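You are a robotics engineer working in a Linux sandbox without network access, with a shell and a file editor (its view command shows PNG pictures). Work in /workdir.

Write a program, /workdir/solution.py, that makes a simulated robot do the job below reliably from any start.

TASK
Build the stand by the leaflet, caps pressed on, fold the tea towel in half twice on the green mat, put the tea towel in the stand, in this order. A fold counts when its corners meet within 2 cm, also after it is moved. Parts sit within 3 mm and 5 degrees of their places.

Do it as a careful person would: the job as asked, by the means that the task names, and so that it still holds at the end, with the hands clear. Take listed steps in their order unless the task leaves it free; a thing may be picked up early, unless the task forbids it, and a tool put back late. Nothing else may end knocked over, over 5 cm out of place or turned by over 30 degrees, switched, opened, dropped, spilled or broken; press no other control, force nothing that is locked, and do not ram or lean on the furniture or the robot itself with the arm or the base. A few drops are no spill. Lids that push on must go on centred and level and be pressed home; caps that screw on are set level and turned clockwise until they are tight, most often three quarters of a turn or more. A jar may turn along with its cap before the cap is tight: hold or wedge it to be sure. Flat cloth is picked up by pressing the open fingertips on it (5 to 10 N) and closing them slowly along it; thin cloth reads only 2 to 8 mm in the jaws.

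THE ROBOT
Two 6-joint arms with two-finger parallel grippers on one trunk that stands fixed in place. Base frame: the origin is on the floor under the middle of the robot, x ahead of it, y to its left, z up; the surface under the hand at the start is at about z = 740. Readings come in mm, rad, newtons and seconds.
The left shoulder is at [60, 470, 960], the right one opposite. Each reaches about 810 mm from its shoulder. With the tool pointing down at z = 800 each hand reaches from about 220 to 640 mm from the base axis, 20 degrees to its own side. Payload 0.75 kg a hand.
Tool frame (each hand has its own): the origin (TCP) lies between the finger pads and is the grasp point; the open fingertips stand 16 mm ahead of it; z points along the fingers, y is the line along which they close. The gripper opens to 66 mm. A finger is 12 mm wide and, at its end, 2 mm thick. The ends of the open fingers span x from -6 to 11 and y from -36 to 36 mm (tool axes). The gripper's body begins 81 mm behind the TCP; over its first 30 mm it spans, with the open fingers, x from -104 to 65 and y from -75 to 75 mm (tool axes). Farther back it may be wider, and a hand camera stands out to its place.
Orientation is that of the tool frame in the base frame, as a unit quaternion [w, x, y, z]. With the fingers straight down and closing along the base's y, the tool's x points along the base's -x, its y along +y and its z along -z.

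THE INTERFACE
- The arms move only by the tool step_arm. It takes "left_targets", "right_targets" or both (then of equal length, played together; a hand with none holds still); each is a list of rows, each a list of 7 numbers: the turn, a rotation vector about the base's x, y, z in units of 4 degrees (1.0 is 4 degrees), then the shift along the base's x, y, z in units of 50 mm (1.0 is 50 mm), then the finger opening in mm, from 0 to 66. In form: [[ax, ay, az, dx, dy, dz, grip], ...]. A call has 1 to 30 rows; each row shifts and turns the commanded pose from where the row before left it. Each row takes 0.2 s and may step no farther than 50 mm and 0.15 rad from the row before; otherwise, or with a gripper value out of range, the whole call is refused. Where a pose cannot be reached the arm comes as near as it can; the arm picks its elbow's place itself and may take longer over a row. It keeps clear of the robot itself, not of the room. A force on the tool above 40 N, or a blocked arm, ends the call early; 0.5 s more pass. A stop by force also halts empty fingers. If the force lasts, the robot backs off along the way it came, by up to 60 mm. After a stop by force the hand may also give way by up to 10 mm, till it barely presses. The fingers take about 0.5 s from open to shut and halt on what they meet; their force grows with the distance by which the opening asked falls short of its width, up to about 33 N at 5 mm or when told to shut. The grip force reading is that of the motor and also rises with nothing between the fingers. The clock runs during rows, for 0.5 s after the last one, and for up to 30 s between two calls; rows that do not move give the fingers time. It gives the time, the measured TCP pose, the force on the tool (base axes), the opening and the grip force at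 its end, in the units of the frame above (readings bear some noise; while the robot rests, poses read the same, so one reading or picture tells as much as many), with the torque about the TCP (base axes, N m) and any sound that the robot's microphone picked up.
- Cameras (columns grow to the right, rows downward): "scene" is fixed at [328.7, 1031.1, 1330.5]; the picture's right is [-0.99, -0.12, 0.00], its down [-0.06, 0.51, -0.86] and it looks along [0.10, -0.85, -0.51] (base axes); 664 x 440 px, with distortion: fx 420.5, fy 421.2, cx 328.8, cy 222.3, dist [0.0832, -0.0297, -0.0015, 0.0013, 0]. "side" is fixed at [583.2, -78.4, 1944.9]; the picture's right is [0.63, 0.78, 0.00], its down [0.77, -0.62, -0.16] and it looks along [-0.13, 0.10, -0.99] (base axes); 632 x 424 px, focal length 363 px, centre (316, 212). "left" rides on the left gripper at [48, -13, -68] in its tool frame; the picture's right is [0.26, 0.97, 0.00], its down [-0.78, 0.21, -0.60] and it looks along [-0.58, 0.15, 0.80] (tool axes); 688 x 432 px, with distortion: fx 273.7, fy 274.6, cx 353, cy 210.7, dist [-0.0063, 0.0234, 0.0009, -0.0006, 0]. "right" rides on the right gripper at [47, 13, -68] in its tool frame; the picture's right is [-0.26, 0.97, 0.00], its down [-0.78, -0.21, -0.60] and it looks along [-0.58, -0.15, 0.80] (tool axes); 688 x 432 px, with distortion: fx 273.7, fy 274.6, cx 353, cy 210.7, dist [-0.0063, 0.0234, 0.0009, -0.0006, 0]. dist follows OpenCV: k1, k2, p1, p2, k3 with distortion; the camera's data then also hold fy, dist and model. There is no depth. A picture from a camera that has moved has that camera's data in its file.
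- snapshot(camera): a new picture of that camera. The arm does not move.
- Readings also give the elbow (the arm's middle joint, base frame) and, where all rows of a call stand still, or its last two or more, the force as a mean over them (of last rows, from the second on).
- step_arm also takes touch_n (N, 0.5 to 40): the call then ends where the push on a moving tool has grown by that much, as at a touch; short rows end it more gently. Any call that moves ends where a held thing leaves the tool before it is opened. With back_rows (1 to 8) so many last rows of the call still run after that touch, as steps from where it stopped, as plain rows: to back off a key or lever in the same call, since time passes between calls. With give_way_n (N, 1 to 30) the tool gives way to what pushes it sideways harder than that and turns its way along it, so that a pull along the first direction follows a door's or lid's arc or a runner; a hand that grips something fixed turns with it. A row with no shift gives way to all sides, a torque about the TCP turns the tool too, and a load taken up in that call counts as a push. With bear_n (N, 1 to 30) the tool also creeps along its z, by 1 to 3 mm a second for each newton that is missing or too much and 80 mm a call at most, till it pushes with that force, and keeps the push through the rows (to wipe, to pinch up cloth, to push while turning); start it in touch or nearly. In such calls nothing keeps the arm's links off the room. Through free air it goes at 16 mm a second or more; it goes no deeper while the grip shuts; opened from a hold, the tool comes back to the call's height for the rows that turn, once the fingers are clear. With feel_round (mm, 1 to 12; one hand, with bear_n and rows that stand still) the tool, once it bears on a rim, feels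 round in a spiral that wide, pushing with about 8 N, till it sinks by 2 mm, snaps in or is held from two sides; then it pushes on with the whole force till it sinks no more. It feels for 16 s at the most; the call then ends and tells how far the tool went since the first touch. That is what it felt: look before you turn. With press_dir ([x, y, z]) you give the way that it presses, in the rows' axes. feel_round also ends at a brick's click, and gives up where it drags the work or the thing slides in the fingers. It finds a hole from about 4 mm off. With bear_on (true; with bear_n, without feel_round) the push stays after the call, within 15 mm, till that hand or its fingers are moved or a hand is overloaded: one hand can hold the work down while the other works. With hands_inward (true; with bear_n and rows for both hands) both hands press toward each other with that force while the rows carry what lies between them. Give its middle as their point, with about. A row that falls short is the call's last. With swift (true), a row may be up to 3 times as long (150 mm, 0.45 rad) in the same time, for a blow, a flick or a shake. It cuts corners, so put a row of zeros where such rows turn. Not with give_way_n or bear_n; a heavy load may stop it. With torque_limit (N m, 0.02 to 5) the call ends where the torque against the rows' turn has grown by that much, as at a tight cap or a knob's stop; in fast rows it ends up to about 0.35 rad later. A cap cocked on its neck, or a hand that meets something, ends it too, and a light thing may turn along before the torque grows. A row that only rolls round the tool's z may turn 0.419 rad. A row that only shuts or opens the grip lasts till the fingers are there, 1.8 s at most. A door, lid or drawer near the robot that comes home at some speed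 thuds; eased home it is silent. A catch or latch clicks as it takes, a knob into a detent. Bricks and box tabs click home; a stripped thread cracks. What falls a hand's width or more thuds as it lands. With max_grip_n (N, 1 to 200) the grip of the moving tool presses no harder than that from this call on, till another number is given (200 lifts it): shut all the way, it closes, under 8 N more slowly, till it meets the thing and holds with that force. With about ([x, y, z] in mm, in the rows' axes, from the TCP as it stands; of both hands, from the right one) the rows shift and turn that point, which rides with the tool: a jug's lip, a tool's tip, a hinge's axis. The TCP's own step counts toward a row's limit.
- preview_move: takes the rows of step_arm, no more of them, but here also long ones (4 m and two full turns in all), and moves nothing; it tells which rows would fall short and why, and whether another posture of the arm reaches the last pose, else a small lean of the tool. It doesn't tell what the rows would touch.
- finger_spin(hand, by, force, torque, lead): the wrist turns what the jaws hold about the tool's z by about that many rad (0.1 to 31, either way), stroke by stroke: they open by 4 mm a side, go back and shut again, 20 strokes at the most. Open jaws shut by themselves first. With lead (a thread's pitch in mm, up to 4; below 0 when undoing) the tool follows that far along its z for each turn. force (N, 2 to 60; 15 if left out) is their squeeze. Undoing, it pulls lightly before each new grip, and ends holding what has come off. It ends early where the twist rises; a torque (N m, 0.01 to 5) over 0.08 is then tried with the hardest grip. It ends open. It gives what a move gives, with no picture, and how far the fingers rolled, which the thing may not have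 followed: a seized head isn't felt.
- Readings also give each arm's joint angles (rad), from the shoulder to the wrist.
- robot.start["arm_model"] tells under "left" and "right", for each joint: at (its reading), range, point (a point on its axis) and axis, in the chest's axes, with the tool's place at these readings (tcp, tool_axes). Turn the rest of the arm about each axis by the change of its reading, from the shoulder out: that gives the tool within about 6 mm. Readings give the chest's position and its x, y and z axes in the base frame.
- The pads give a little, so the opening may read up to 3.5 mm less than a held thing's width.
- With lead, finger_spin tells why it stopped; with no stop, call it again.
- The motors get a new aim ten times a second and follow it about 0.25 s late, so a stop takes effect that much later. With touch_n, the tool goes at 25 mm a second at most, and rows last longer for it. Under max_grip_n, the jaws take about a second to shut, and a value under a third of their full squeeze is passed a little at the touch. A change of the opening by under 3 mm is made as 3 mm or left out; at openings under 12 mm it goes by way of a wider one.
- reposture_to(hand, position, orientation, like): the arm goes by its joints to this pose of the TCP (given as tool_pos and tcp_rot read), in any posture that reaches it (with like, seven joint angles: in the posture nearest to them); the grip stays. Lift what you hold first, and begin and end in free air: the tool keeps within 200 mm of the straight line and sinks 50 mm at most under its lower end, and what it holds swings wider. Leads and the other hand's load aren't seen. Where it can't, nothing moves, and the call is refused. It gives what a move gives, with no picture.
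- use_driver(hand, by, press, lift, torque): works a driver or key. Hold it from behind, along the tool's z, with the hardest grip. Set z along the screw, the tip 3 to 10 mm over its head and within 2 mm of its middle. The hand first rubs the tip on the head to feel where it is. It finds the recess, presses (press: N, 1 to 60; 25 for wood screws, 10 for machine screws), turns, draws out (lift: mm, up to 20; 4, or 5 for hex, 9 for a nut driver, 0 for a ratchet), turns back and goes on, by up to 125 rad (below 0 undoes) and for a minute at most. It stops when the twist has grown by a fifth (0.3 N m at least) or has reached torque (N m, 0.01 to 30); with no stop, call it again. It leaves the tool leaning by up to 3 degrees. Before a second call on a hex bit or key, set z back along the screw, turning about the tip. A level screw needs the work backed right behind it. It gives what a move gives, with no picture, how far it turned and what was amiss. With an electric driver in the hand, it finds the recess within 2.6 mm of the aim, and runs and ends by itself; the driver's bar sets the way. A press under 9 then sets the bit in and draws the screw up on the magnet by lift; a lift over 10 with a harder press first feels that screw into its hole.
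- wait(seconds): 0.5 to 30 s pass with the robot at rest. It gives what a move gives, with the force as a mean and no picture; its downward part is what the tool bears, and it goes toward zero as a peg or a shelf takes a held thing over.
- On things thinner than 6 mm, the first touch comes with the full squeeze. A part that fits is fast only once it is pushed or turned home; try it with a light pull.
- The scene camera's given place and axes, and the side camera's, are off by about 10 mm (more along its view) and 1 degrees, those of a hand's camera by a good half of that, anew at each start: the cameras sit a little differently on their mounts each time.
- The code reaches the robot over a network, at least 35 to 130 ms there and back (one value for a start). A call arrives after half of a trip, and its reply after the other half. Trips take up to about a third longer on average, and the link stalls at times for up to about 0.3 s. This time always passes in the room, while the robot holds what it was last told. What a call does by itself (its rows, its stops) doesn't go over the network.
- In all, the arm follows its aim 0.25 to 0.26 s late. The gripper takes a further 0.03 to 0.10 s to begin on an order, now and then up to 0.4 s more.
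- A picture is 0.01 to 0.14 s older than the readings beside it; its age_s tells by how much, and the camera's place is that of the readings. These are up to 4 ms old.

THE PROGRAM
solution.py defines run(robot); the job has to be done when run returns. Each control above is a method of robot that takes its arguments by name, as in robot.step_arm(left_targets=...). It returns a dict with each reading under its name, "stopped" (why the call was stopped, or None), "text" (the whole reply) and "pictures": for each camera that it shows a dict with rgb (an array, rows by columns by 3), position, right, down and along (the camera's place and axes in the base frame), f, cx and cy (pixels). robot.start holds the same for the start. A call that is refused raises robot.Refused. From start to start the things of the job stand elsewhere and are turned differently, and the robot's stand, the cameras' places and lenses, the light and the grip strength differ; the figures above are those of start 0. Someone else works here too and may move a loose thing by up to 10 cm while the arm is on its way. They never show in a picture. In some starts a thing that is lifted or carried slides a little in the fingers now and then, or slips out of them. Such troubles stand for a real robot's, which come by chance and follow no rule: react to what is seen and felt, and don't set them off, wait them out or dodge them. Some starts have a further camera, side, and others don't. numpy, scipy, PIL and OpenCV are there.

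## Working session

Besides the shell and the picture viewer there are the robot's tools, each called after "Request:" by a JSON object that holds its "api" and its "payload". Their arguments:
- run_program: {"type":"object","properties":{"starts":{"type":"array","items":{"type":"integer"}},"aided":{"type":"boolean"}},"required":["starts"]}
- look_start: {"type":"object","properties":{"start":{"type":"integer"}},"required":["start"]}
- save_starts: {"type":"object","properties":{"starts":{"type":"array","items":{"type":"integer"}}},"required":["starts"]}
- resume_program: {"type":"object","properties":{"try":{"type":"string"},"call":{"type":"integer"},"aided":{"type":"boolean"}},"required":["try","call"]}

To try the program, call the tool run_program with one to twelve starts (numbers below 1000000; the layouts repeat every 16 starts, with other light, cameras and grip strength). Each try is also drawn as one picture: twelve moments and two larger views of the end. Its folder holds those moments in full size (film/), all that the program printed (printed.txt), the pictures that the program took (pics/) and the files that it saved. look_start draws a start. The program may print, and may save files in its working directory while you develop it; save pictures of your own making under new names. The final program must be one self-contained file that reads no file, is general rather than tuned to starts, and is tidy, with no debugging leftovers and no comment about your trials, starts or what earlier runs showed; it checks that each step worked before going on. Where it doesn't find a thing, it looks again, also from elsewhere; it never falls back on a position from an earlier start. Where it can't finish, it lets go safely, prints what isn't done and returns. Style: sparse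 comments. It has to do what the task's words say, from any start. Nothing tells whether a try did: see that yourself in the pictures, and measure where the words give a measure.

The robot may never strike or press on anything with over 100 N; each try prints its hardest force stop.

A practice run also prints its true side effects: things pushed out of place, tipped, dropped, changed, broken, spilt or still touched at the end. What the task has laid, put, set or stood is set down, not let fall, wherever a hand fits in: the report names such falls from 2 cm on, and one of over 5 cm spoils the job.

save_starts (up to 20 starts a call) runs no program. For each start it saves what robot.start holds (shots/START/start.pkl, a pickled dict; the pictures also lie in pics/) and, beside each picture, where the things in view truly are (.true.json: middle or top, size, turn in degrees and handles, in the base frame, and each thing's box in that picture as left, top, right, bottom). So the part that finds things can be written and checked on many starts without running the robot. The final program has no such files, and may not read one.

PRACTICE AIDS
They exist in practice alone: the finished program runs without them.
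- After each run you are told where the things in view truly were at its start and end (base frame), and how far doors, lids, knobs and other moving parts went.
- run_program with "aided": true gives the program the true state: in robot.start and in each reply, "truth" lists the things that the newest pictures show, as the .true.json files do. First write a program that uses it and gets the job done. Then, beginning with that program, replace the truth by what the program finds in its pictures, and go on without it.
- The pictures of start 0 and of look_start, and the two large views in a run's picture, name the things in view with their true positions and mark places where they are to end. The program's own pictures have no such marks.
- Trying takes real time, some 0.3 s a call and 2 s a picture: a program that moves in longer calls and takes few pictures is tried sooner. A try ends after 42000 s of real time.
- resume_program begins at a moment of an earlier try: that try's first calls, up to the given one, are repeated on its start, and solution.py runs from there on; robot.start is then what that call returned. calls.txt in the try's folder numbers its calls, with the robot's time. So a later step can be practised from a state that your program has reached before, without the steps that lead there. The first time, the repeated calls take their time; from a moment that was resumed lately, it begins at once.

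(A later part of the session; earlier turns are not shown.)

Request:
{"api": "resume_program", "payload": {"try": "036_start12", "call": 159, "aided": true}}

```text
start 12: the program ran to its end; ended at 346 s after 77 calls; force stops 0; side effects: none; picture: runs/041_start12/film.png
truly, at the start (base frame, mm): stand middle [481.0, -457.0, 779.0], turned -79.0 degrees; long slat middle [315.0, 302.0, 745.0], turned 96.0 degrees; long slat middle [391.0, 348.0, 754.0], turned -82.0 degrees; long slat middle [434.0, 354.0, 754.0], turned -82.0 degrees; long slat middle [476.0, 360.0, 754.0], turned -82.0 degrees; short slat middle [513.0, 406.0, 754.0], turned -82.0 degrees; short slat middle [555.0, 412.0, 754.0], turned -82.0 degrees; short slat middle [597.0, 418.0, 754.0], turned -82.0 degrees; short slat middle [680.0, 393.0, 751.0], turned -69.0 degrees; price board middle [481.0, -457.0, 778.0], turned -79.0 degrees; dowel cap middle [575.0, 238.0, 758.0], turned -51.0 degrees; dowel cap middle [651.0, 239.0, 758.0], turned 46.0 degrees; tea towel middle [481.0, -37.0, 741.0], its own corners [[408.0, 201.0, 757.0], [288.0, -178.0, 741.0], [550.0, -270.0, 741.0], [668.0, 111.0, 741.0]], 100% lying open; green mat top [485.0, -70.0, 740.0], turned -90.0 degrees; stand top [481.0, -457.0, 752.0], turned -79.0 degrees; slat board middle [497.0, 363.0, 744.0], turned -82.0 degrees
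truly, at the end (base frame, mm): stand middle [481.0, -457.0, 779.0], turned -79.0 degrees; long slat middle [315.0, 302.0, 745.0], turned 96.0 degrees; long slat middle [391.0, 348.0, 754.0], turned -82.0 degrees; long slat middle [434.0, 354.0, 754.0], turned -82.0 degrees; long slat middle [476.0, 360.0, 754.0], turned -82.0 degrees; short slat middle [513.0, 406.0, 754.0], turned -82.0 degrees; short slat middle [555.0, 412.0, 754.0], turned -82.0 degrees; short slat middle [597.0, 418.0, 754.0], turned -82.0 degrees; short slat middle [680.0, 393.0, 751.0], turned -69.0 degrees; price board middle [481.0, -457.0, 778.0], turned -79.0 degrees; dowel cap middle [575.0, 238.0, 758.0], turned -51.0 degrees; dowel cap middle [651.0, 239.0, 758.0], turned 46.0 degrees; tea towel middle [415.0, -5.0, 745.0], its own corners [[491.0, -87.0, 750.0], [472.0, -104.0, 741.0], [483.0, -95.0, 743.0], [467.0, -105.0, 757.0]], 28% lying open; green mat top [485.0, -70.0, 740.0], turned -90.0 degrees; stand top [481.0, -457.0, 752.0], turned -79.0 degrees; slat board middle [497.0, 363.0, 744.0], turned -82.0 degrees
```

```bash
cd /workdir && grep "RUB\|MOVED\|Error\|File" runs/041_start12/log.txt | cut -c1-200
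```

```text
RUB [ 0 25  0] -2 50 moved [-1.78 21.91 -2.79] z 748.52 745.73 [-1.  -1.4  0.5] [-5.7 -8.   1.6]
   MOVED LL LR UR UL [0. 0. 0. 0. 0. 0. 0. 0.] [752. 741. 743. 758.]
RUB [  0 -25   0] -2 50 moved [  0.25 -28.81  -2.7 ] z 750.85 748.15 [0.4 1.6 1.2] [ 4.3  6.  -2.2]
   MOVED LL LR UR UL [0. 0. 0. 0. 0. 0. 0. 0.] [752. 741. 743. 758.]
RUB [ 0 25  0] -1 50 moved [ 0.29 24.57  0.31] z 745.47 745.79 [-3.9 -5.3  0.2] [-4.7 -8.6  1.3]
   MOVED LL LR UR UL [0. 0. 0. 0. 0. 0. 0. 0.] [752. 741. 743. 758.]
RUB [  0 -25   0] -1 50 moved [  1.99 -24.67   1.65] z 746.71 748.36 [1.2 1.1 1.2] [ 4.   6.  -1.8]
   MOVED LL LR UR UL [0. 0. 0. 0. 0. 0. 0. 0.] [752. 741. 743. 758.]
RUB [ 0 25  0] 0 50 moved [-1.72 21.21 -3.42] z 748.48 745.06 [0.1 0.6 1.1] [-4.8 -8.   1.2]
   MOVED LL LR UR UL [1. 3. 0. 0. 0. 0. 0. 1.] [750. 741. 743. 759.]
RUB [  0 -25   0] 0 50 moved [  1.78 -24.56   2.11] z 745.68 747.79 [ 0.4 -0.9  1.2] [ 3.7  6.1 -3.1]
   MOVED LL LR UR UL [0. 0. 0. 0. 0. 0. 0. 0.] [750. 741. 743. 759.]
RUB [ 0 25  0] 1 50 moved [-0.55 20.41 -4.32] z 748.68 744.36 [ 1.3 -0.1  1.4] [-4.6 -7.2  0.6]
   MOVED LL LR UR UL [ 2. 10. -2.  4. -2.  4. -2.  4.] [751. 741. 743. 759.]
RUB [  0 -25   0] 1 50 moved [  0.2  -26.6    0.08] z 747.0 747.08 [ 0.8 -0.3  0.6] [ 4.8  5.7 -2.3]
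   MOVED LL LR UR UL [0. 0. 0. 0. 0. 0. 0. 0.] [751. 741. 743. 759.]
RUB [ 0 25  0] 2 50 moved [ 2.27 19.32 -1.23] z 745.01 743.78 [-1.9 -3.1  0.4] [-4.3 -8.6  2.2]
   MOVED LL LR UR UL [ 0. 12. -3. 10. -2.  9. -3. 10.] [750. 741. 743. 757.]
RUB [  0 -25   0] 2 50 moved [  1.65 -25.45   0.27] z 745.75 746.02 [-1.2 -1.7  2.2] [ 4.1  7.  -2.3]
   MOVED LL LR UR UL [0. 0. 0. 0. 0. 0. 0. 0.] [750. 741. 743. 757.]
```

```bash
cd /workdir
cd dev && python3 - <<'E'
from lib import *
S=[s for s in shots('036_start12') if s.tag in('end','folded','overend')]
I,T=peeks('036_start12')
ims=[s.rgb[:260] for s in S[-4:]]; lab=[s.tag+s.arm.name for s in S[-4:]]
for im,t in zip(I,T):
    if t in('laid','fold2'):
        g=im.astype(int); m=(g[...,1]>1.3*g[...,0])&(g[...,1]>1.15*g[...,2])&(g[...,1]>40); y,x=np.median(np.argwhere(m),0).astype(int)
        ims.append(cv2.resize(im[y-50:y+15,x-100:x+72],None,fx=4,fy=4,interpolation=cv2.INTER_CUBIC)); lab.append(t)
grid(ims,cols=2,labels=lab)
E
```

```text
(no output)
```

View /workdir/view/a.png

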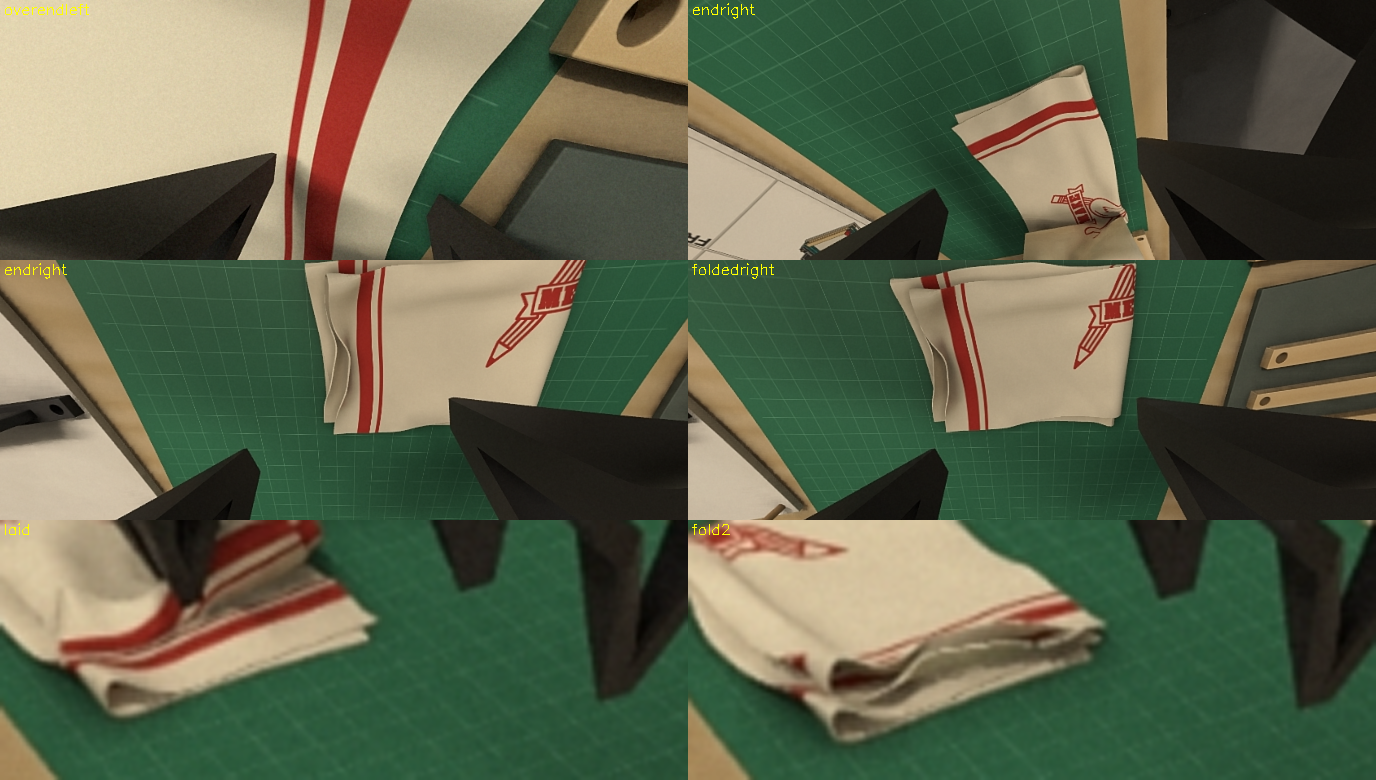

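```bash
cd /workdir && grep -h "STRIP\|PEEK.*strip" runs/036_*/log.txt | cut -c1-200; cd dev && python3 - <<'E'
from lib import *
S=[s for r in ('037_start10','037_start5') for s in shots(r) if s.tag=='corner'][2:8]
S+=[s for r in ('036_start12','036_start5') for s in shots(r) if s.tag=='end'][::3]
grid([s.rgb[:170,130:560] for s in S],cols=2,labels=[s.tag+s.arm.name for s in S],scale=1.5)
E
grep -h "RESULT" ../runs/037*/log.txt | cut -c90-200
```

```text
STRIP [354.  33. 741.] 2.0 0.7 [118.77 134.92] [401.2  380.09]
PEEK 134 strip [[394, 234, 741], [416, -165, 741], [431, -152, 741], [404, 181, 742]] gaps [ 10. -53.] [15. 13.]
STRIP [390. -51. 741.] -2.0 0.69 [136.95 134.05] [400.8  403.77]
PEEK 131 strip [[461, 157, 741], [457, -244, 741], [463, -236, 743], [448, 157, 742]] gaps [-13.   0.] [6. 8.]
STRIP [399. -81. 741.] 8.0 0.7 [117.62 142.84] [405.67 399.61]
PEEK 131 strip [[437, 126, 741], [473, -272, 741], [494, -273, 741], [432, 117, 743]] gaps [-5. -9.] [21. -1.]
STRIP [360.  63. 741.] -2.0 0.8 [129.97 135.93] [401.2  403.53]
PEEK 179 strip [[437, 264, 741], [413, -134, 741], [420, -129, 742], [424, 260, 743]] gaps [-13.  -4.] [7. 5.]
gaps [-26. -12.   2.] [-2. -2.  1.] edge [420.89  -5.49] -1.44
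gaps [-6. 66. 12.] [-1. -8.  1.] edge [397.89  -7.49] 5.51
gaps [-18.  -6.   3.] [ 7. 36. -6.] edge [394.89 -23.49] -3.45
gaps [ 27. -88.   0.] [-18. -15.  -8.] edge [373.89   9.01] 11.6
aps [ -86. -153.    1.] [-5. 34. -7.] edge [401.39  -7.99] -4.79
gaps [-27. -36.   1.] [-2. 31.  3.] edge [447.02 -80.52] -2.45
gaps [-17.  66.   4.] [ -13. -121.    3.] edge [435.52 -83.02] -4.17
gaps [ -55. -102.    9.] [ -1. -23.   2.] edge [432.02 -61.02] 2.65
```

View /workdir/view/a.png

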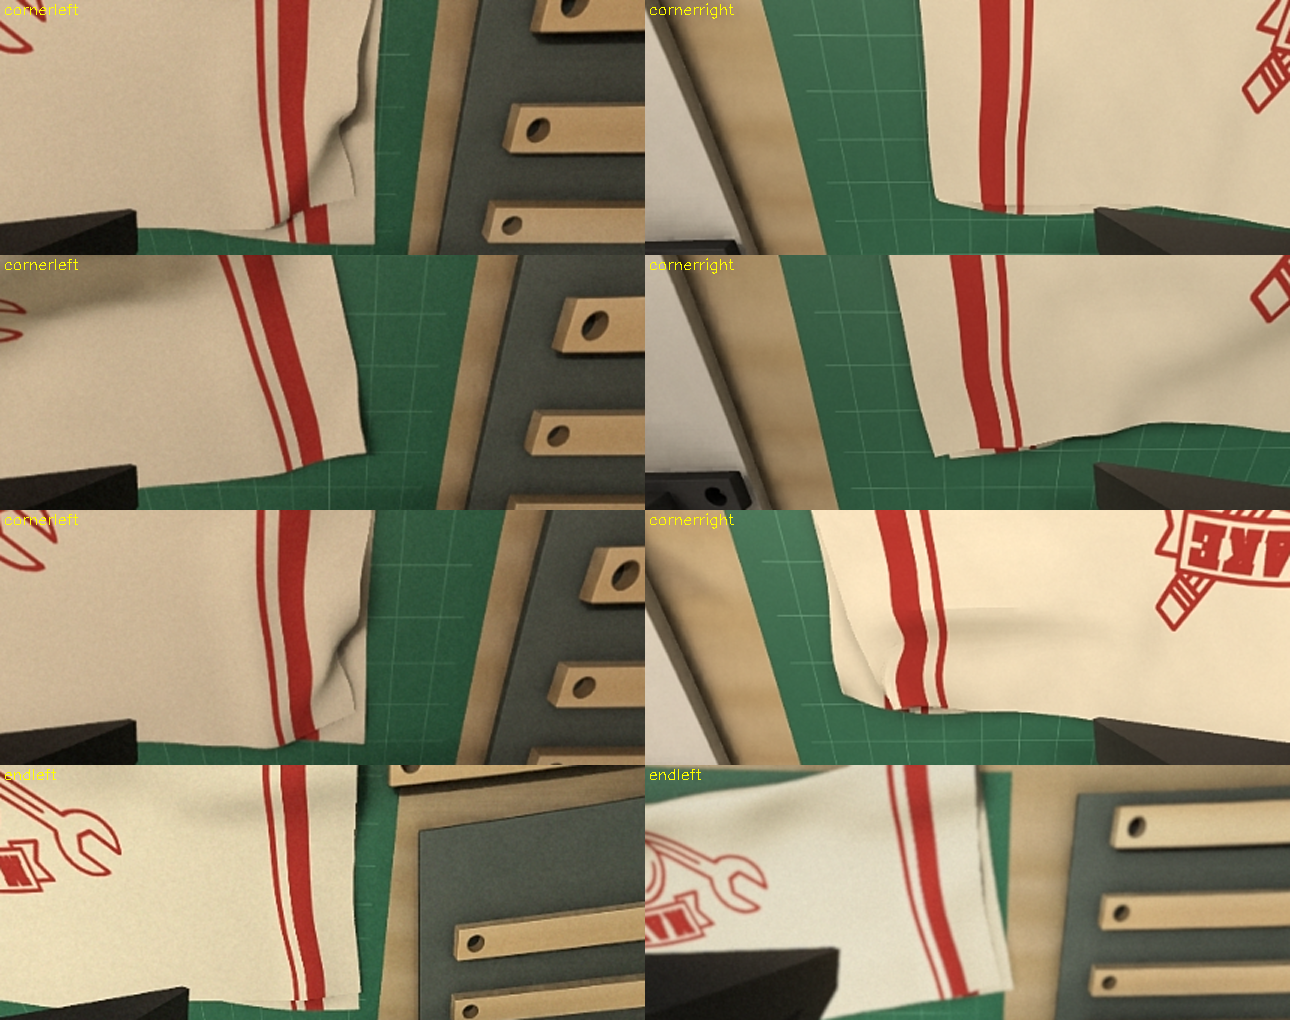

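```bash
cd /workdir && cp src/h_towel.py dev/h_towel_036.py && cat > src/h_towel.py <<'E'


# ---------------------------------------------------------------- the towel

P = dict(aside=12, ahead=18, roll=15, scoop2=54, hem2=50, roll2=8, scoop3=66, open3=45, x3=-92)  #dev
PINCH = 48.0
STAND_BOX = [list(itertools.product(np.linspace(-146, 146, 9), (-116, 116), (-12, 0)))]
BUILT_BOX = [list(itertools.product(np.linspace(-146, 146, 9), (-116, 116), (-12, WOOD_TOP)))]
HALF_WIDTH = 66.0


def over(arm, point, heading, pitch=0.0, roll=0.0):
    """The fingertips at point, the hand leaning as far as its reach asks for."""
    point = np.asarray(point, float)
    pose = frame(point, spin(toward(heading) * roll)) @ tip_pose(np.zeros(3), heading, pitch)
    return leaned(arm, pose, point, 0.12)


def tips(arm):
    return apply(arm.pose, TIP * UP)


class Folder(Builder):
    """Folds the towel and lays it in the stand."""

    def cloth(self, shots):
        box = BUILT_BOX if self.built else STAND_BOX
        return ClothView([shot.without(box, self.stand) for shot in shots], self.mat)

    def look_over_mat(self, places, tag):
        shots = []
        for arm in self.arms:
            shots += [self.look(arm, np.array([x, self.mat[1, 3] + arm.side * 160, CLOTH]), 0, 340, 12, 8, tag) for x in places]
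            self.rest(arm)
        return self.cloth(shots)

    def lane(self):
        """The y at which the open towel lies on the mat, clear of the stand."""
        return max(self.mat[1, 3], apply(self.stand, STAND_BOX[0])[:, 1].max() + 225, -90)

    def square_towel(self):
        """Slides the open towel until both of its far corners are in reach; returns its pose."""
        for attempt in range(3):
            towel, share = self.look_over_mat((310, 460, 600), 'towel').whole(TOWEL)
            home = frame([min(towel[0, 3], max(385, self.mat[0, 3] - 85)), self.lane(), CLOTH], rz(-rad(0.08) * self.lane()))
            say('TOWEL', towel[:3, 3], float(deg(bearing(towel[:, 0]))), float(share), 'home', home[:3, 3]); peek(self, 'towel')  #dev
            if share < 0.4:
                raise Trouble('the towel does not lie open')
            spots = {arm: np.array([-65.0, arm.side * 140, 0]) for arm in self.arms}
            pulls = {arm: (apply(towel, spot), apply(home, spot)) for arm, spot in spots.items()}
            if attempt == 2 or max(norm(b - a) for a, b in pulls.values()) < 28:
                return towel
            self.drag({arm: (a, b + 5 * unit(b - a)) for arm, (a, b) in pulls.items()}, 0, 5)

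    def pinch_corner(self, arm, towel):
        """Pinches up the far corner on the arm's side; returns the hand's pitch."""
        corner = towel @ frame([TOWEL[0], arm.side * TOWEL[1], 0])
        shot = self.look(arm, apply(corner, [-25, -arm.side * 25, 0]), 0, 210, 13, 12, 'corner')
        corner, share = self.cloth([shot]).corner(corner, arm.side, 50, 40)
        say('CORNER', arm.name, corner[:3, 3], float(deg(bearing(corner[:, 0]))), float(share))  #dev
        if share < 0.6:
            raise Trouble('a corner of the towel is not where it was')
        heading, inward = bearing(corner[:, 0]), -arm.side * corner[:3, 1]
        end = apply(corner, [-P['ahead'], 0, 0]) + (P['aside'] + PINCH) * inward
        pitch = least_pitch(arm, end - 8 * corner[:3, 0], heading)
        end -= 18 * pitch * corner[:3, 0]
        start = end - (PINCH / 2 - 1) * inward
        self.travel(arm, tip_pose(start + 70 * UP, heading, pitch), tip_pose(start + 9 * UP, heading, pitch), opening=PINCH)
        self.settle(arm, within=2)
        self.shoot(arm, 'overcorner')  #dev
        self.move(arm, tip_pose(start - 6 * UP, heading, pitch), speed=30)
        self.shoot(arm, 'oncorner')  #dev
        self.move_together({arm: [tip_pose(end - 6 * UP, heading, pitch)]}, speed=12, pressing=True, grips={arm: 0})
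        self.jaws(arm, 0, 2)
        say('PINCH', arm.name, float(deg(pitch)), arm.opening, arm.force, (arm.pose - arm.goal)[:3, 3])  #dev
        self.move(arm, tip_pose(end + 14 * UP, heading, pitch), speed=60)
        if arm.opening < 1:
            raise Trouble(f'the {arm.name} hand missed the towel')
        return pitch

    def far_corners(self, edge, leg, reach, tag):
        """The corners at both ends of a far edge as each hand sees them from where it is, and how well."""
        found = [self.cloth([self.shoot(arm, tag)]).corner(edge @ frame([0, arm.side * TOWEL[1], 0]), arm.side, leg, reach)
                 for arm in self.arms]
        corners, shares = np.array([corner[:3, 3] for corner, _ in found]), np.array([share for _, share in found])
        c = peek(self, tag); say('FAR', tag, corners[:, :2].ravel(), shares, *([] if c is None else ['lower', (corners - c[[0, 1]])[:, :2].ravel(), 'top', (corners - c[[3, 2]])[:, :2].ravel()]))  #dev
        return corners, shares

    def fold_lengthwise(self):
        """Lifts the towel by its far corners, lays half of it toward the robot and the other half back over it."""
        towel = self.square_towel()
        pitches = {arm: self.pinch_corner(arm, towel) for arm in self.arms}
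        span, length = norm((self.left.goal - self.right.goal)[:2, 3]), 2 * TOWEL[0] - P['ahead']
        edge = frame([self.mat[0, 3] - 12, self.lane(), CLOTH])

        def both(*stops):
            """Each stop: where the held edge is, from where it is to end, its height and the added pitch and roll."""
            return {arm: [over(arm, apply(edge, [x - P['ahead'], arm.side * span / 2, height]), bearing(edge[:, 0]),
                               min(pitch + rad(lean), rad(38)), arm.side * rad(roll)) for x, height, lean, roll in stops]
                    for arm, pitch in pitches.items()}

        lift = both((95, length, 35, 0))
        self.move_together({arm: [shifted(arm.goal, [-40, 0, 120])] + lift[arm] for arm in self.arms}, speed=120)
        for _ in range(8):
            span += 8
            self.move_together(both((95, length, 35, 0)))
            reached = (tips(self.left) - tips(self.right))[1]
            if span - reached > 4:
                break
        span = reached
        say('span', span, self.left.opening, self.right.opening); peek(self, 'hang')  #dev
        self.move_together(both((75, length - 70, 30, 0), (-20, 145, 15, 0), (-104, 140, 5, 0)), speed=80)
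        self.move_together(both((-75, 70, 8, P['roll']), (-60, 32, 10, P['roll'])), speed=80)
        corners, shares = self.far_corners(edge, 30, 40, 'edge')
        if shares.min() > 0.4:
            edge = frame(corners.mean(0), rz(bearing(corners[0] - corners[1]) - np.pi / 2))
        self.move_together(both((-15, 28, 3, P['roll']), (4, 22, 0, P['roll']), (3, 8, 0, P['roll'] / 2)), speed=60)
        for arm in self.arms: self.shoot(arm, 'low')  #dev
        self.move_together(both((4, -2, 0, 0)), speed=30)
        span += 54
        self.move_together(both((4, -2, 0, 0)), speed=20, pressing=True, grips=dict.fromkeys(self.arms, PINCH))
        say('released', edge[:2, 3], float(deg(bearing(edge[:, 0]))), *[(arm.pose - arm.goal)[:3, 3] for arm in self.arms])  #dev
        self.move_together({arm: [raised(arm.pose, 15), leaned(arm, raised(arm.goal, 70))] for arm in self.arms}, speed=80)
        peek(self, 'laid1')  #dev
        return edge

    def even_out(self, edge):
        """Slides the top layer back and forth under the fingertips, to see each layer's corners, and brings them together."""
        heading, ahead = bearing(edge[:, 0]), edge[:3, 0]
        spots = np.array([apply(edge, [-50, arm.side * (TOWEL[1] - 58), 1]) for arm in self.arms])
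        pitches = [least_pitch(arm, spot + 30 * ahead, heading) for arm, spot in zip(self.arms, spots)]

        def poses(points):
            return {arm: [tip_pose(point, heading, pitch)] for arm, point, pitch in zip(self.arms, points, pitches)}

        def hands():
            return np.array([tips(arm) for arm in self.arms])

        def slide(aims, wanted):
            for _ in range(3):
                miss = (wanted - hands()) * [1, 1, 0]
                if norm(miss, axis=1).max() < 2.5:
                    break
                aims = aims + miss * (1 + 2 / np.maximum(norm(miss, axis=1, keepdims=True), 4))
                self.move_together(poses(aims), speed=30, pressing=True)
            say('   slid', ((wanted - hands()) * [1, 1, 0])[:, :2].ravel(), hands()[:, 2], self.left.force, self.right.force)  #dev
            return aims

        for arm in self.arms:
            arm.grip = OPEN
        self.move_together(poses(spots + 50 * UP))
        self.move_together(poses(spots + 10 * UP), speed=80)
        self.move_together(poses(spots - 2 * UP), speed=30)
        start = hands()
        aims = slide(spots - 2 * UP, start - 28 * ahead)
        lower, seen = self.far_corners(edge, 20, 30, 'back')
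        aims = slide(aims, start + 22 * ahead)
        top, shares = self.far_corners(shifted(edge, 22 * ahead), 20, 35, 'forth')
        gaps = top - lower
        slide(aims, hands() - (gaps @ ahead)[:, None] * ahead)
        self.far_corners(edge, 20, 30, 'even')  #dev
        self.move_together({arm: [raised(arm.pose, 15), leaned(arm, raised(arm.pose, 130))] for arm in self.arms}, speed=80)
        peek(self, 'evened')  #dev
        return frame(lower.mean(0), rz(bearing(lower[0] - lower[1]) - np.pi / 2))

    def measure_end(self, arm, guess, heading, tilt=12):
        """The end of the folded towel near guess, with x pointing out of it, going by its far corner."""
        side = np.sign(guess[0, 1])
        shot = self.look(arm, apply(guess, [-15, 20 * side, 0]), heading, 250, 13, tilt, 'end')
        corner, share = self.cloth([shot]).corner(guess @ frame([0, side * HALF_WIDTH, 0]), side, 100, 45)
        say('END', arm.name, corner[:3, 3], float(deg(bearing(corner[:, 0]))), float(share)); peek(self, 'end')  #dev
        if share < 0.4:
            raise Trouble('an end of the towel is not where it was')
        return corner @ frame([0, -side * HALF_WIDTH, 0])

    def scoop(self, arm, end, opening, layers):
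        """Gathers all layers at an end: one finger pins them and the other sweeps in along the mat. Returns the grip's place."""
        inward, heading = -end[:3, 0], handy(arm, end[:3, 3], bearing(end[:, 1]))
        spot = end[:3, 3] + (opening - 6) * inward + (layers - 1) * UP
        tilt = spin(np.cross(inward, UP) * np.arctan2(layers, opening))
        pitch = least_pitch(arm, spot, heading)

        def pose(width, height):
            upright = tip_pose(-width / 2 * inward, heading, pitch)
            return frame(spot + height * UP, tilt) @ upright

        self.travel(arm, pose(opening, 70), pose(opening, 9), opening=opening)
        self.settle(arm, within=2)
        self.move(arm, pose(opening, -7.5), speed=30)
        self.shoot(arm, 'onend')  #dev
        say('   on end', apply(inverse(end), tips(arm)))  #dev
        self.follow({arm: [pose(0, -7.5)]}, speed=12, pressing=True, grips={arm: 0})
        self.jaws(arm, 0, 2)
        say('SCOOP', arm.name, float(deg(pitch)), arm.opening, arm.force, apply(inverse(end), tips(arm))); peek(self, 'scooped')  #dev
        spot = at_height(tips(arm), CLOTH)
        self.move(arm, over(arm, spot + 25 * UP, heading), speed=60)
        if arm.opening < 1:
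            raise Trouble(f'the {arm.name} hand missed the towel')
        return spot

    def pin_and_open(self, arm, pose, finger, opening):
        """Opens the hand while one finger (1 or -1, along the tool's y) stays where it is."""
        self.follow({arm: [shifted(pose, -finger * opening / 2 * pose[:3, 1])]}, speed=20, pressing=True, grips={arm: opening})
        self.jaws(arm, opening, 3)

    def fold_across(self, edge):
        """The left hand lays the left end on the right one, which the right hand watches."""
        arm = self.left
        left, right = (edge @ frame([-HALF_WIDTH, side * TOWEL[1], 0], rz(side * np.pi / 2)) for side in (1, -1))
        self.rest(self.right)
        left = self.measure_end(arm, left, 0)
        grip = self.scoop(arm, left, P['scoop2'], 2)
        aside = apply(inverse(left), grip)[1]
        pull = max(min(self.mat[1, 3] + 25, -50) - right[1, 3], 0) * edge[:3, 1]
        grip, right, heading = grip + pull, shifted(right, pull), bearing(edge[:, 0])

        def path(*stops):
            target = apply(right, [-P['hem2'], -aside, 0])
            return [over(arm, grip + share * (target - grip) + height * UP, heading, roll=-rad(roll)) for share, height, roll in stops]

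        self.move(arm, over(arm, grip + 35 * UP, heading), speed=60)
        self.move(arm, *path((0.25, 115, 0), (0.5, 160, 0), (0.7, 125, 0)), speed=80)
        right = self.measure_end(self.right, right, 1.2, 30)
        self.rest(self.right)
        heading = bearing(right[:, 1])
        self.move(arm, *path((0.9, 60, P['roll2']), (1, 22, P['roll2']), (1, 12, P['roll2'])), speed=60)
        self.settle(arm, within=2, tries=3)
        self.move(arm, *path((1, 0, P['roll2'])), speed=30)
        say('   pinned', apply(inverse(right), tips(arm)), arm.force, deg(np.arcsin(arm.pose[2, :2]))); peek(self, 'laid')  #dev
        self.pin_and_open(arm, arm.goal, 1, OPEN)
        peek(self, 'opened')  #dev
        self.move(arm, raised(arm.pose, 15), leaned(arm, raised(arm.goal, 90)), speed=60)
        self.rest(arm)
        peek(self, 'fold2')  #dev
        return right

    def stow(self, end):
        """Carries the folded towel by its open end and lays it in the stand, from the board toward the robot."""
        arm = self.right
        end = self.measure_end(arm, end, 0)
        self.look(arm, apply(end, [-100, 0, 0]), 0, 300, 13, 10, 'folded')  #dev
        grip = self.scoop(arm, end, P['scoop3'], 4)
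        hem, heading, inward = P['scoop3'] - 6, heading_of(arm.goal), -end[:3, 0]
        hang = 2 * FOLDED[1] - hem
        self.move(arm, *[over(arm, grip + share * hang * inward + height * UP, heading)
                         for share, height in ((0.4, 0.65 * hang), (0.8, hang), (0.8, hang + 95))], speed=80)
        peek(self, 'hung')  #dev
        heading = bearing(self.stand[:, 0]) - np.pi / 2

        def pose(x, height):
            return over(arm, apply(self.stand, [P['x3'] + hem + x, 0, height]), heading)

        self.move(arm, pose(hang - 15, hang + 85), speed=80)
        self.jaws(arm, 0, 5)
        peek(self, 'above')  #dev
        self.move(arm, pose(hang - 15, hang + 8), pose(hang - 25, hang - 15), pose(35, 45), pose(0, 16), pose(0, 6), speed=50)
        peek(self, 'down')  #dev
        self.pin_and_open(arm, arm.goal, 1, P['open3'])
        self.move(arm, raised(arm.goal, 130), speed=60)
        self.rest(arm)
        c = peek(self, 'stowed'); say('STOWED', *([] if c is None else [apply(inverse(self.stand), c).round().tolist()]))  #dev
        self.look(arm, self.stand[:3, 3], 0, 330, 13, 10, 'stowed')  #dev
E
cat > dev/e26.py <<'E'
def run(robot):
    try:
        job = Folder(robot)
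        job.prepare()
        job.park_board(job.survey_stand())
        job.rest(job.right)
        edge = job.even_out(job.fold_lengthwise())
        say('FOLD1 done', job.calls); keep('edge', edge)
        end = job.fold_across(edge)
        say('FOLD2 done', job.calls); keep('end', end)
        job.stow(end)
    except Exception:
        say(traceback.format_exc())
E
python3 - <<'E'
s=open('/workdir/dev/devtools.py').read()
s=s.replace("""            say('PEEK', rig.calls, tag, c.astype(int).tolist(), 'gaps', (c[3] - c[0])[:2], (c[2] - c[1])[:2], *(['second', (c[0] - c[1])[:2], (c[3] - c[2])[:2]] if norm(c[0] - c[1]) < 100 else []))""",
"""            f = lambda v: str(np.round(v).astype(int).tolist()).replace(' ', '')
            say('PEEK', rig.calls, tag, f(c), 'gaps', f(c[3] - c[0]), f(c[2] - c[1]), *(['second', f(c[0] - c[1]), f(c[3] - c[2]), 'worst', round(max(norm(a - b) for a in c for b in c))] if norm(c[0] - c[1]) < 100 else []))""")
open('/workdir/dev/devtools.py','w').write(s)
E
python3 dev/build.py dev/devtools.py dev/e26.py
```

```text
(no output)
```

Request:
{"api": "run_program", "payload": {"starts": [12,5,6], "aided": true}}

```text
start 12: the program ran to its end; ended at 329 s after 212 calls; force stops 0; side effects: none; picture: runs/042_start12/film.png
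truly, at the start (base frame, mm): stand middle [481.0, -457.0, 779.0], turned -79.0 degrees; long slat middle [315.0, 302.0, 745.0], turned 96.0 degrees; long slat middle [391.0, 348.0, 754.0], turned -82.0 degrees; long slat middle [434.0, 354.0, 754.0], turned -82.0 degrees; long slat middle [476.0, 360.0, 754.0], turned -82.0 degrees; short slat middle [513.0, 406.0, 754.0], turned -82.0 degrees; short slat middle [555.0, 412.0, 754.0], turned -82.0 degrees; short slat middle [597.0, 418.0, 754.0], turned -82.0 degrees; short slat middle [680.0, 393.0, 751.0], turned -69.0 degrees; price board middle [481.0, -457.0, 778.0], turned -79.0 degrees; dowel cap middle [575.0, 238.0, 758.0], turned -51.0 degrees; dowel cap middle [651.0, 239.0, 758.0], turned 46.0 degrees; tea towel middle [481.0, -37.0, 741.0], its own corners [[408.0, 201.0, 757.0], [288.0, -178.0, 741.0], [550.0, -270.0, 741.0], [668.0, 111.0, 741.0]], 100% lying open; green mat top [485.0, -70.0, 740.0], turned -90.0 degrees; stand top [481.0, -457.0, 752.0], turned -79.0 degrees; slat board middle [497.0, 363.0, 744.0], turned -82.0 degrees
truly, at the end (base frame, mm): stand middle [481.0, -457.0, 779.0], turned -79.0 degrees; long slat middle [315.0, 302.0, 745.0], turned 96.0 degrees; long slat middle [391.0, 348.0, 754.0], turned -82.0 degrees; long slat middle [434.0, 354.0, 754.0], turned -82.0 degrees; long slat middle [476.0, 360.0, 754.0], turned -82.0 degrees; short slat middle [513.0, 406.0, 754.0], turned -82.0 degrees; short slat middle [555.0, 412.0, 754.0], turned -82.0 degrees; short slat middle [597.0, 418.0, 754.0], turned -82.0 degrees; short slat middle [680.0, 393.0, 751.0], turned -69.0 degrees; price board middle [515.0, -642.0, 766.0], turned -169.0 degrees; dowel cap middle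 [575.0, 238.0, 758.0], turned -51.0 degrees; dowel cap middle [651.0, 239.0, 758.0], turned 46.0 degrees; tea towel middle [499.0, -426.0, 762.0], its own corners [[488.0, -519.0, 762.0], [508.0, -450.0, 755.0], [431.0, -529.0, 759.0], [468.0, -494.0, 755.0]], 28% lying open; green mat top [485.0, -70.0, 740.0], turned -90.0 degrees; stand top [481.0, -457.0, 752.0], turned -79.0 degrees; slat board middle [497.0, 363.0, 744.0], turned -82.0 degrees

start 5: the program ran to its end; ended at 204 s after 126 calls; force stops 0; side effects: none; picture: runs/042_start5/film.png
truly, at the start (base frame, mm): stand middle [500.0, -488.0, 779.0], turned -97.0 degrees; long slat middle [338.0, 315.0, 754.0], turned -89.0 degrees; long slat middle [380.0, 316.0, 754.0], turned -89.0 degrees; long slat middle [423.0, 316.0, 754.0], turned -89.0 degrees; long slat middle [466.0, 317.0, 754.0], turned -89.0 degrees; short slat middle [508.0, 357.0, 754.0], turned -89.0 degrees; short slat middle [551.0, 358.0, 754.0], turned -89.0 degrees; short slat middle [594.0, 358.0, 754.0], turned -89.0 degrees; short slat middle [723.0, 323.0, 751.0], turned 159.0 degrees; price board middle [500.0, -488.0, 778.0], turned -97.0 degrees; dowel cap middle [534.0, 192.0, 758.0], turned -89.0 degrees; dowel cap middle [708.0, 175.0, 749.0], turned 138.0 degrees; tea towel middle [446.0, -78.0, 741.0], its own corners [[371.0, 160.0, 753.0], [257.0, -220.0, 727.0], [515.0, -311.0, 741.0], [633.0, 72.0, 741.0]], 100% lying open; green mat top [485.0, -120.0, 740.0], turned -90.0 degrees; stand top [500.0, -488.0, 752.0], turned -97.0 degrees; slat board middle [488.0, 317.0, 744.0], turned -89.0 degrees
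truly, at the end (base frame, mm): stand middle [500.0, -488.0, 779.0], turned -97.0 degrees; long slat middle [338.0, 315.0, 754.0], turned -89.0 degrees; long slat middle [380.0, 316.0, 754.0], turned -89.0 degrees; long slat middle [423.0, 316.0, 754.0], turned -89.0 degrees; long slat middle [466.0, 317.0, 754.0], turned -89.0 degrees; short slat middle [508.0, 357.0, 754.0], turned -89.0 degrees; short slat middle [551.0, 358.0, 754.0], turned -89.0 degrees; short slat middle [594.0, 358.0, 754.0], turned -89.0 degrees; short slat middle [723.0, 323.0, 751.0], turned 159.0 degrees; price board middle [476.0, -678.0, 766.0], turned 172.0 degrees; dowel cap middle [534.0, 192.0, 758.0], turned -89.0 degrees; dowel cap middle [708.0, 175.0, 749.0], turned 138.0 degrees; tea towel middle [385.0, -99.0, 738.0], its own corners [[275.0, 75.0, 663.0], [291.0, -307.0, 741.0], [548.0, -274.0, 741.0], [470.0, 119.0, 741.0]], 91% lying open; green mat top [485.0, -120.0, 740.0], turned -90.0 degrees; stand top [500.0, -488.0, 752.0], turned -97.0 degrees; slat board middle [488.0, 317.0, 744.0], turned -89.0 degrees

start 6: the program ran to its end; ended at 291 s after 198 calls; force stops 0; side effects: none; picture: runs/042_start6/film.png
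truly, at the start (base frame, mm): stand middle [431.0, -323.0, 779.0], turned -76.0 degrees; long slat middle [296.0, 456.0, 754.0], turned -89.0 degrees; long slat middle [339.0, 457.0, 754.0], turned -89.0 degrees; long slat middle [382.0, 378.0, 754.0], turned 90.0 degrees; long slat middle [424.0, 458.0, 754.0], turned -89.0 degrees; short slat middle [467.0, 499.0, 754.0], turned -89.0 degrees; short slat middle [513.0, 545.0, 754.0], turned 90.0 degrees; short slat middle [552.0, 500.0, 754.0], turned -89.0 degrees; short slat middle [674.0, 524.0, 745.0], turned 80.0 degrees; price board middle [431.0, -323.0, 778.0], turned -76.0 degrees; dowel cap middle [503.0, 283.0, 751.0], turned 13.0 degrees; dowel cap middle [606.0, 349.0, 758.0], turned -93.0 degrees; tea towel middle [361.0, 25.0, 740.0], its own corners [[247.0, 251.0, 741.0], [213.0, -147.0, 708.0], [467.0, -194.0, 741.0], [520.0, 204.0, 741.0]], 100% lying open; green mat top [435.0, 30.0, 740.0], turned -90.0 degrees; stand top [431.0, -323.0, 752.0], turned -76.0 degrees
truly, at the end (base frame, mm): stand middle [431.0, -323.0, 779.0], turned -76.0 degrees; long slat middle [296.0, 456.0, 754.0], turned -89.0 degrees; long slat middle [339.0, 457.0, 754.0], turned -89.0 degrees; long slat middle [386.0, 404.0, 754.0], turned 89.0 degrees; long slat middle [424.0, 458.0, 754.0], turned -89.0 degrees; short slat middle [467.0, 499.0, 754.0], turned -89.0 degrees; short slat middle [513.0, 545.0, 754.0], turned 90.0 degrees; short slat middle [552.0, 500.0, 754.0], turned -89.0 degrees; short slat middle [674.0, 524.0, 745.0], turned 80.0 degrees; price board middle [472.0, -508.0, 766.0], turned -166.0 degrees; dowel cap middle [503.0, 283.0, 751.0], turned 13.0 degrees; dowel cap middle [606.0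, 349.0, 758.0], turned -93.0 degrees; tea towel middle [441.0, -304.0, 760.0], its own corners [[377.0, -404.0, 757.0], [381.0, -383.0, 753.0], [376.0, -361.0, 753.0], [377.0, -378.0, 766.0]], 28% lying open; green mat top [435.0, 30.0, 740.0], turned -90.0 degrees; stand top [431.0, -323.0, 752.0], turned -76.0 degrees; slat board middle [446.0, 459.0, 744.0], turned -89.0 degrees
```

```bash
cd /workdir && for r in runs/042_*; do echo == $r; grep -v "shot\|settle\|^cal\|BAR\|board\|TAKE" $r/log.txt | grep -v "PEEK.*\(towel\|edge\|back\|forth\| even \| end\)" | cut -c1-210; done
```

```text
== runs/042_start12
TOWEL [477. -45. 741.] -20.0 0.86 home [395. -76. 741.]
TOWEL [399. -81. 741.] 0.0 0.85 home [395. -76. 741.]
CORNER left [520. 123. 741.] 8.0 0.96
PINCH left 17.5 2.5 [-5.1  6.7 10.4] [7.31 4.58 7.26]
CORNER right [ 541. -272.  741.] 0.0 0.98
PINCH right 0.0 2.5 [-4.  -5.   5.9] [ 4.18 -7.35  4.18]
span 298.22 2.3 2.5
PEEK 126 hang [[505,141,779],[532,-248,771],[582,-223,1006],[571,93,994]] gaps [66,-48,215] [50,25,235]
FAR edge [ 441.  147.  412. -254.] [0.9 0. ] lower [ -1.  -4. -58. -10.] top [ 26.  60. -13. -22.]
released [468. -76.] 0.0 [ -2.34 -11.44   3.78] [-0.91  9.84  0.98]
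PEEK 138 laid1 [[441,152,741],[470,-247,741],[482,-263,741],[475,132,741]] gaps [34,-20,0] [12,-16,0]
   slid [ 0.39 -0.67  1.83  0.34] [742.5  740.33] [ 5.6 -2.2  5.6] [5.5 2.1 4.4]
FAR back [ 454.  106.  444. -271.] [0.72 0.86] lower [ 41. -44.   4. -22.] top [  8. -24.  -7.  -6.]
   slid [-1.31  1.35 -1.84 -0.3 ] [742.71 740.35] [-6.2  2.8  5.8] [-4.9 -1.3  3.1]
FAR forth [ 507.  103.  498. -266.] [0.71 0.9 ] lower [ 40. -47.   5. -23.] top [  7. -26.  -8.  -8.]
   slid [4.24 1.6  2.23 1.24] [742.49 740.53] [-1.1  5.7  5.9] [-2.6 -1.9  3.4]
FAR even [ 449.  102.  442. -270.] [0.71 0.87] lower [ 40. -45.   4. -23.] top [  7. -24.  -6.  -5.]
PEEK 159 evened [[408,148,741],[438,-247,741],[449,-264,741],[441,128,741]] gaps [33,-20,0] [11,-17,0]
FOLD1 done 159
END left [436.3  144.43 741.  ] 96.48 0.67
   on end [-19.94   1.4    0.17]
SCOOP left 0.0 2.7 [-3.3  5.3 13.2] [-47.9   -5.63   1.17]
PEEK 169 scooped [[412,93,777],[438,-247,741],[449,-264,741],[430,80,785]] gaps [18,-13,8] [11,-17,0]
END right [436.79 -57.83 741.  ] -93.52 0.92
   pinned [-48.29   6.88   3.75] [-1.8  3.5  7.4] [-0.36 -8.02]
PEEK 179 laid [[423,-12,778],[422,-38,741],[432,-55,741],[397,-5,742]] gaps [-26,7,-36] [10,-17,0] second [1,26,37] [-35,50,1] worst 61
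PEEK 182 opened [[417,-21,772],[425,-35,741],[436,-52,741],[399,-2,743]] gaps [-18,19,-29] [11,-17,0] second [-8,14,31] [-37,50,2] worst 62
PEEK 185 fold2 [[425,-22,773],[425,-34,741],[436,-52,741],[399,-1,743]] gaps [-26,21,-30] [11,-18,0] second [0,12,32] [-37,51,2] worst 63
FOLD2 done 185
END right [431.79 -58.83 741.  ] -95.52 0.78
   on end [-27.68   1.03   0.05]
SCOOP right 0.0 6.3 [-3.7 -8.9  8.9] [-57.98   6.62   2.92]
PEEK 196 scooped [[431,-1,773],[428,-25,741],[403,-24,754],[417,17,744]] gaps [-14,18,-29] [-25,1,13] second [3,24,32] [14,41,-10] worst 44
PEEK 199 hung [[442,105,995],[417,122,813],[421,96,971],[432,115,958]] gaps [-10,10,-37] [4,-26,158]
PEEK 203 above [[617,-486,952],[564,-441,816],[577,-488,991],[577,-471,949]] gaps [-40,15,-3] [13,-47,175]
PEEK 205 down [[485,-520,758],[508,-451,755],[445,-510,782],[469,-493,755]] gaps [-16,27,-3] [-63,-59,27] second [-23,-69,3] [24,17,-27] worst 90
PEEK 210 stowed [[488,-519,762],[508,-450,755],[431,-529,759],[468,-494,755]] gaps [-20,25,-7] [-77,-79,4] second [-20,-69,7] [37,35,-4] worst 110
STOWED [[8.0, -57.0, 11.0], [40.0, 7.0, 4.0], [-50.0, -57.0, 7.0], [-7.0, -29.0, 4.0]]
== runs/042_start5
TOWEL [444. -75. 741.] -18.0 0.88 home [399. -90. 741.]
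TOWEL [405. -90. 741.] -2.0 0.66 home [399. -90. 741.]
TOWEL [405. -93. 741.] 2.0 0.59 home [399. -90. 741.]
CORNER left [481.93  86.76 741.  ] 14.0 0.0
Traceback (most recent call last):
  File "solution.py", line 1877, in run
    edge = job.even_out(job.fold_lengthwise())
                        ~~~~~~~~~~~~~~~~~~~^^
  File "solution.py", line 1616, in fold_lengthwise
    pitches = {arm: self.pinch_corner(arm, towel) for arm in self.arms}
                    ~~~~~~~~~~~~~~~~~^^^^^^^^^^^^
  File "solution.py", line 1586, in pinch_corner
    raise Trouble('a corner of the towel is not where it was')
<run_path>.Trouble: a corner of the towel is not where it was

== runs/042_start6
TOWEL [363.  21. 741.] -10.0 0.65 home [363.    43.55 741.  ]
CORNER left [520.6  201.65 741.  ] 0.0 0.98
PINCH left 0.0 2.6 [-5.6  5.4  9.4] [7.01 7.75 6.91]
CORNER right [ 473.14 -188.27  741.  ] -10.0 0.89
PINCH right 0.0 3.0 [-4.2 -5.5  8.2] [ 5.15 -2.15  6.42]
span 303.3 2.6 2.6
PEEK 106 hang [[450,258,765],[483,-138,765],[530,-109,1002],[526,202,1000]] gaps [76,-56,235] [47,29,237]
FAR edge [ 400.    262.55  370.   -142.45] [0.5  0.59] lower [-19.     1.55 -50.    -3.45] top [ 30.    57.55  -3.   -29.45]
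released [385.    60.05] -4.24 [ -2.63 -15.02   3.77] [-2.6   8.31  3.32]
PEEK 118 laid1 [[430,273,741],[410,-127,741],[373,-133,742],[399,262,743]] gaps [-31,-11,2] [-37,-6,1]
   slid [ 1.73  0.05  0.68 -0.18] [742.96 741.74] [ 6.6 -1.9  9.3] [4.3 2.3 6. ]
FAR back [ 402.77  263.5   381.23 -129.4 ] [0.91 0.95] lower [  1.77 -11.5    0.23  -3.4 ] top [33.77  0.5  36.23  1.6 ]
   slid [-2.89 -0.26 -1.09 -0.13] [742.46 741.86] [ 3.9 -3.4  6.9] [1.1 3.  5. ]
FAR forth [ 457.71  261.88  433.17 -131.03] [0.85 0.95] lower [ 2.71 -8.12  1.17 -4.03] top [33.71  2.88 36.17  1.97]
   slid [ 0.17 -1.04 -1.11  1.8 ] [742.84 741.84] [2.8 1.7 6.5] [5.3 2.4 5.5]
FAR even [ 401.77  263.5   383.23 -128.4 ] [0.94 0.96] lower [  1.77 -12.5    0.23  -3.4 ] top [32.77 -1.5  37.23  2.6 ]
PEEK 139 evened [[399,276,741],[382,-125,741],[345,-131,742],[367,265,743]] gaps [-32,-11,2] [-37,-6,1]
FOLD1 done 139
END left [403.95 260.75 741.  ] 82.86 0.81
   on end [-20.2   -1.38  -0.12]
SCOOP left 0.0 9.6 [-5.1  8.2 21.2] [-44.18  -7.01   0.57]
PEEK 151 scooped [[384,266,741],[382,-121,741],[346,-127,742],[354,244,750]] gaps [-30,-22,9] [-36,-6,1]
END right [400.38 -50.73 741.  ] -89.14 0.76
   pinned [-47.92   8.64   5.52] [-2.1  1.9  6.9] [-0.51 -8.53]
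PEEK 163 laid [[385,41,745],[394,-47,741],[357,-55,742],[358,19,755]] gaps [-27,-22,10] [-37,-8,1] second [-9,88,4] [1,74,13] worst 100
PEEK 166 opened [[397,28,758],[397,-47,741],[360,-55,742],[380,-12,769]] gaps [-17,-40,11] [-37,-8,1] second [0,75,17] [20,43,27] worst 92
PEEK 169 fold2 [[403,-41,752],[397,-47,741],[360,-55,742],[377,-38,755]] gaps [-26,3,3] [-37,-8,1] second [6,6,11] [17,17,13] worst 46
FOLD2 done 169
END right [409.38 -50.73 741.  ] -87.14 0.75
   on end [-25.16  -1.     0.53]
SCOOP right 0.0 4.4 [-3.1 -7.8  8.4] [-58.65   6.     1.9 ]
PEEK 182 scooped [[411,-2,779],[382,-22,741],[363,6,749],[387,4,775]] gaps [-24,6,-4] [-19,28,8] second [29,20,38] [24,-2,26] worst 57
PEEK 185 hung [[396,91,1010],[369,86,969],[356,114,982],[375,103,1009]] gaps [-21,12,-1] [-13,28,13] second [27,5,41] [19,-11,27] worst 54
PEEK 189 above [[552,-361,1008],[495,-334,976],[523,-314,981],[528,-340,1005]] gaps [-24,21,-3] [28,20,5] second [57,-27,32] [5,-26,24] worst 71
PEEK 191 down [[418,-395,795],[384,-374,753],[399,-344,765],[407,-369,789]] gaps [-11,26,-6] [15,30,12] second [34,-21,42] [8,-25,24] worst 62
PEEK 196 stowed [[377,-404,757],[381,-383,753],[376,-361,753],[377,-378,766]] gaps [0,26,9] [-5,22,0] second [-4,-21,4] [1,-17,13] worst 43
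STOWED [[-67.0, -62.0, 5.0], [-58.0, -43.0, 1.0], [-58.0, -20.0, 1.0], [-61.0, -37.0, 14.0]]
```

```bash
cd /workdir
python3 - <<'E'
s=open('dev/e28.py').read()
a=s.index("        for at, by, depth, opening, heading in"); b=s.index("    except Exception")
s=s[:a]+'''        for at, by, depth, opening, heading in [((-60, -45), (-15 * k, 0), d, o, 0) for d, o in ((2, 0), (0, 40), (5, 40), (2, 66)) for k in (1, -1)]:
            rub(c[3] + [*at, 0], by, depth, opening, heading)
            d = peek(job, 'rub')
            say('   MOVED LL LR UR UL', (d - c)[:, :2].ravel(), d[:, 2]); c = d
'''+s[b:]
s=s.replace("speed=20)","speed=20, pressing=True)").replace("CLOTH + 6","CLOTH + 2").replace("036_start12","042_start12").replace("arm = job.right","arm = job.left").replace("job.rest(job.left)","job.rest(job.right)")
open('dev/e28.py','w').write(s)
E
python3 dev/build.py dev/devtools.py dev/e28.py
```

```text
(no output)
```

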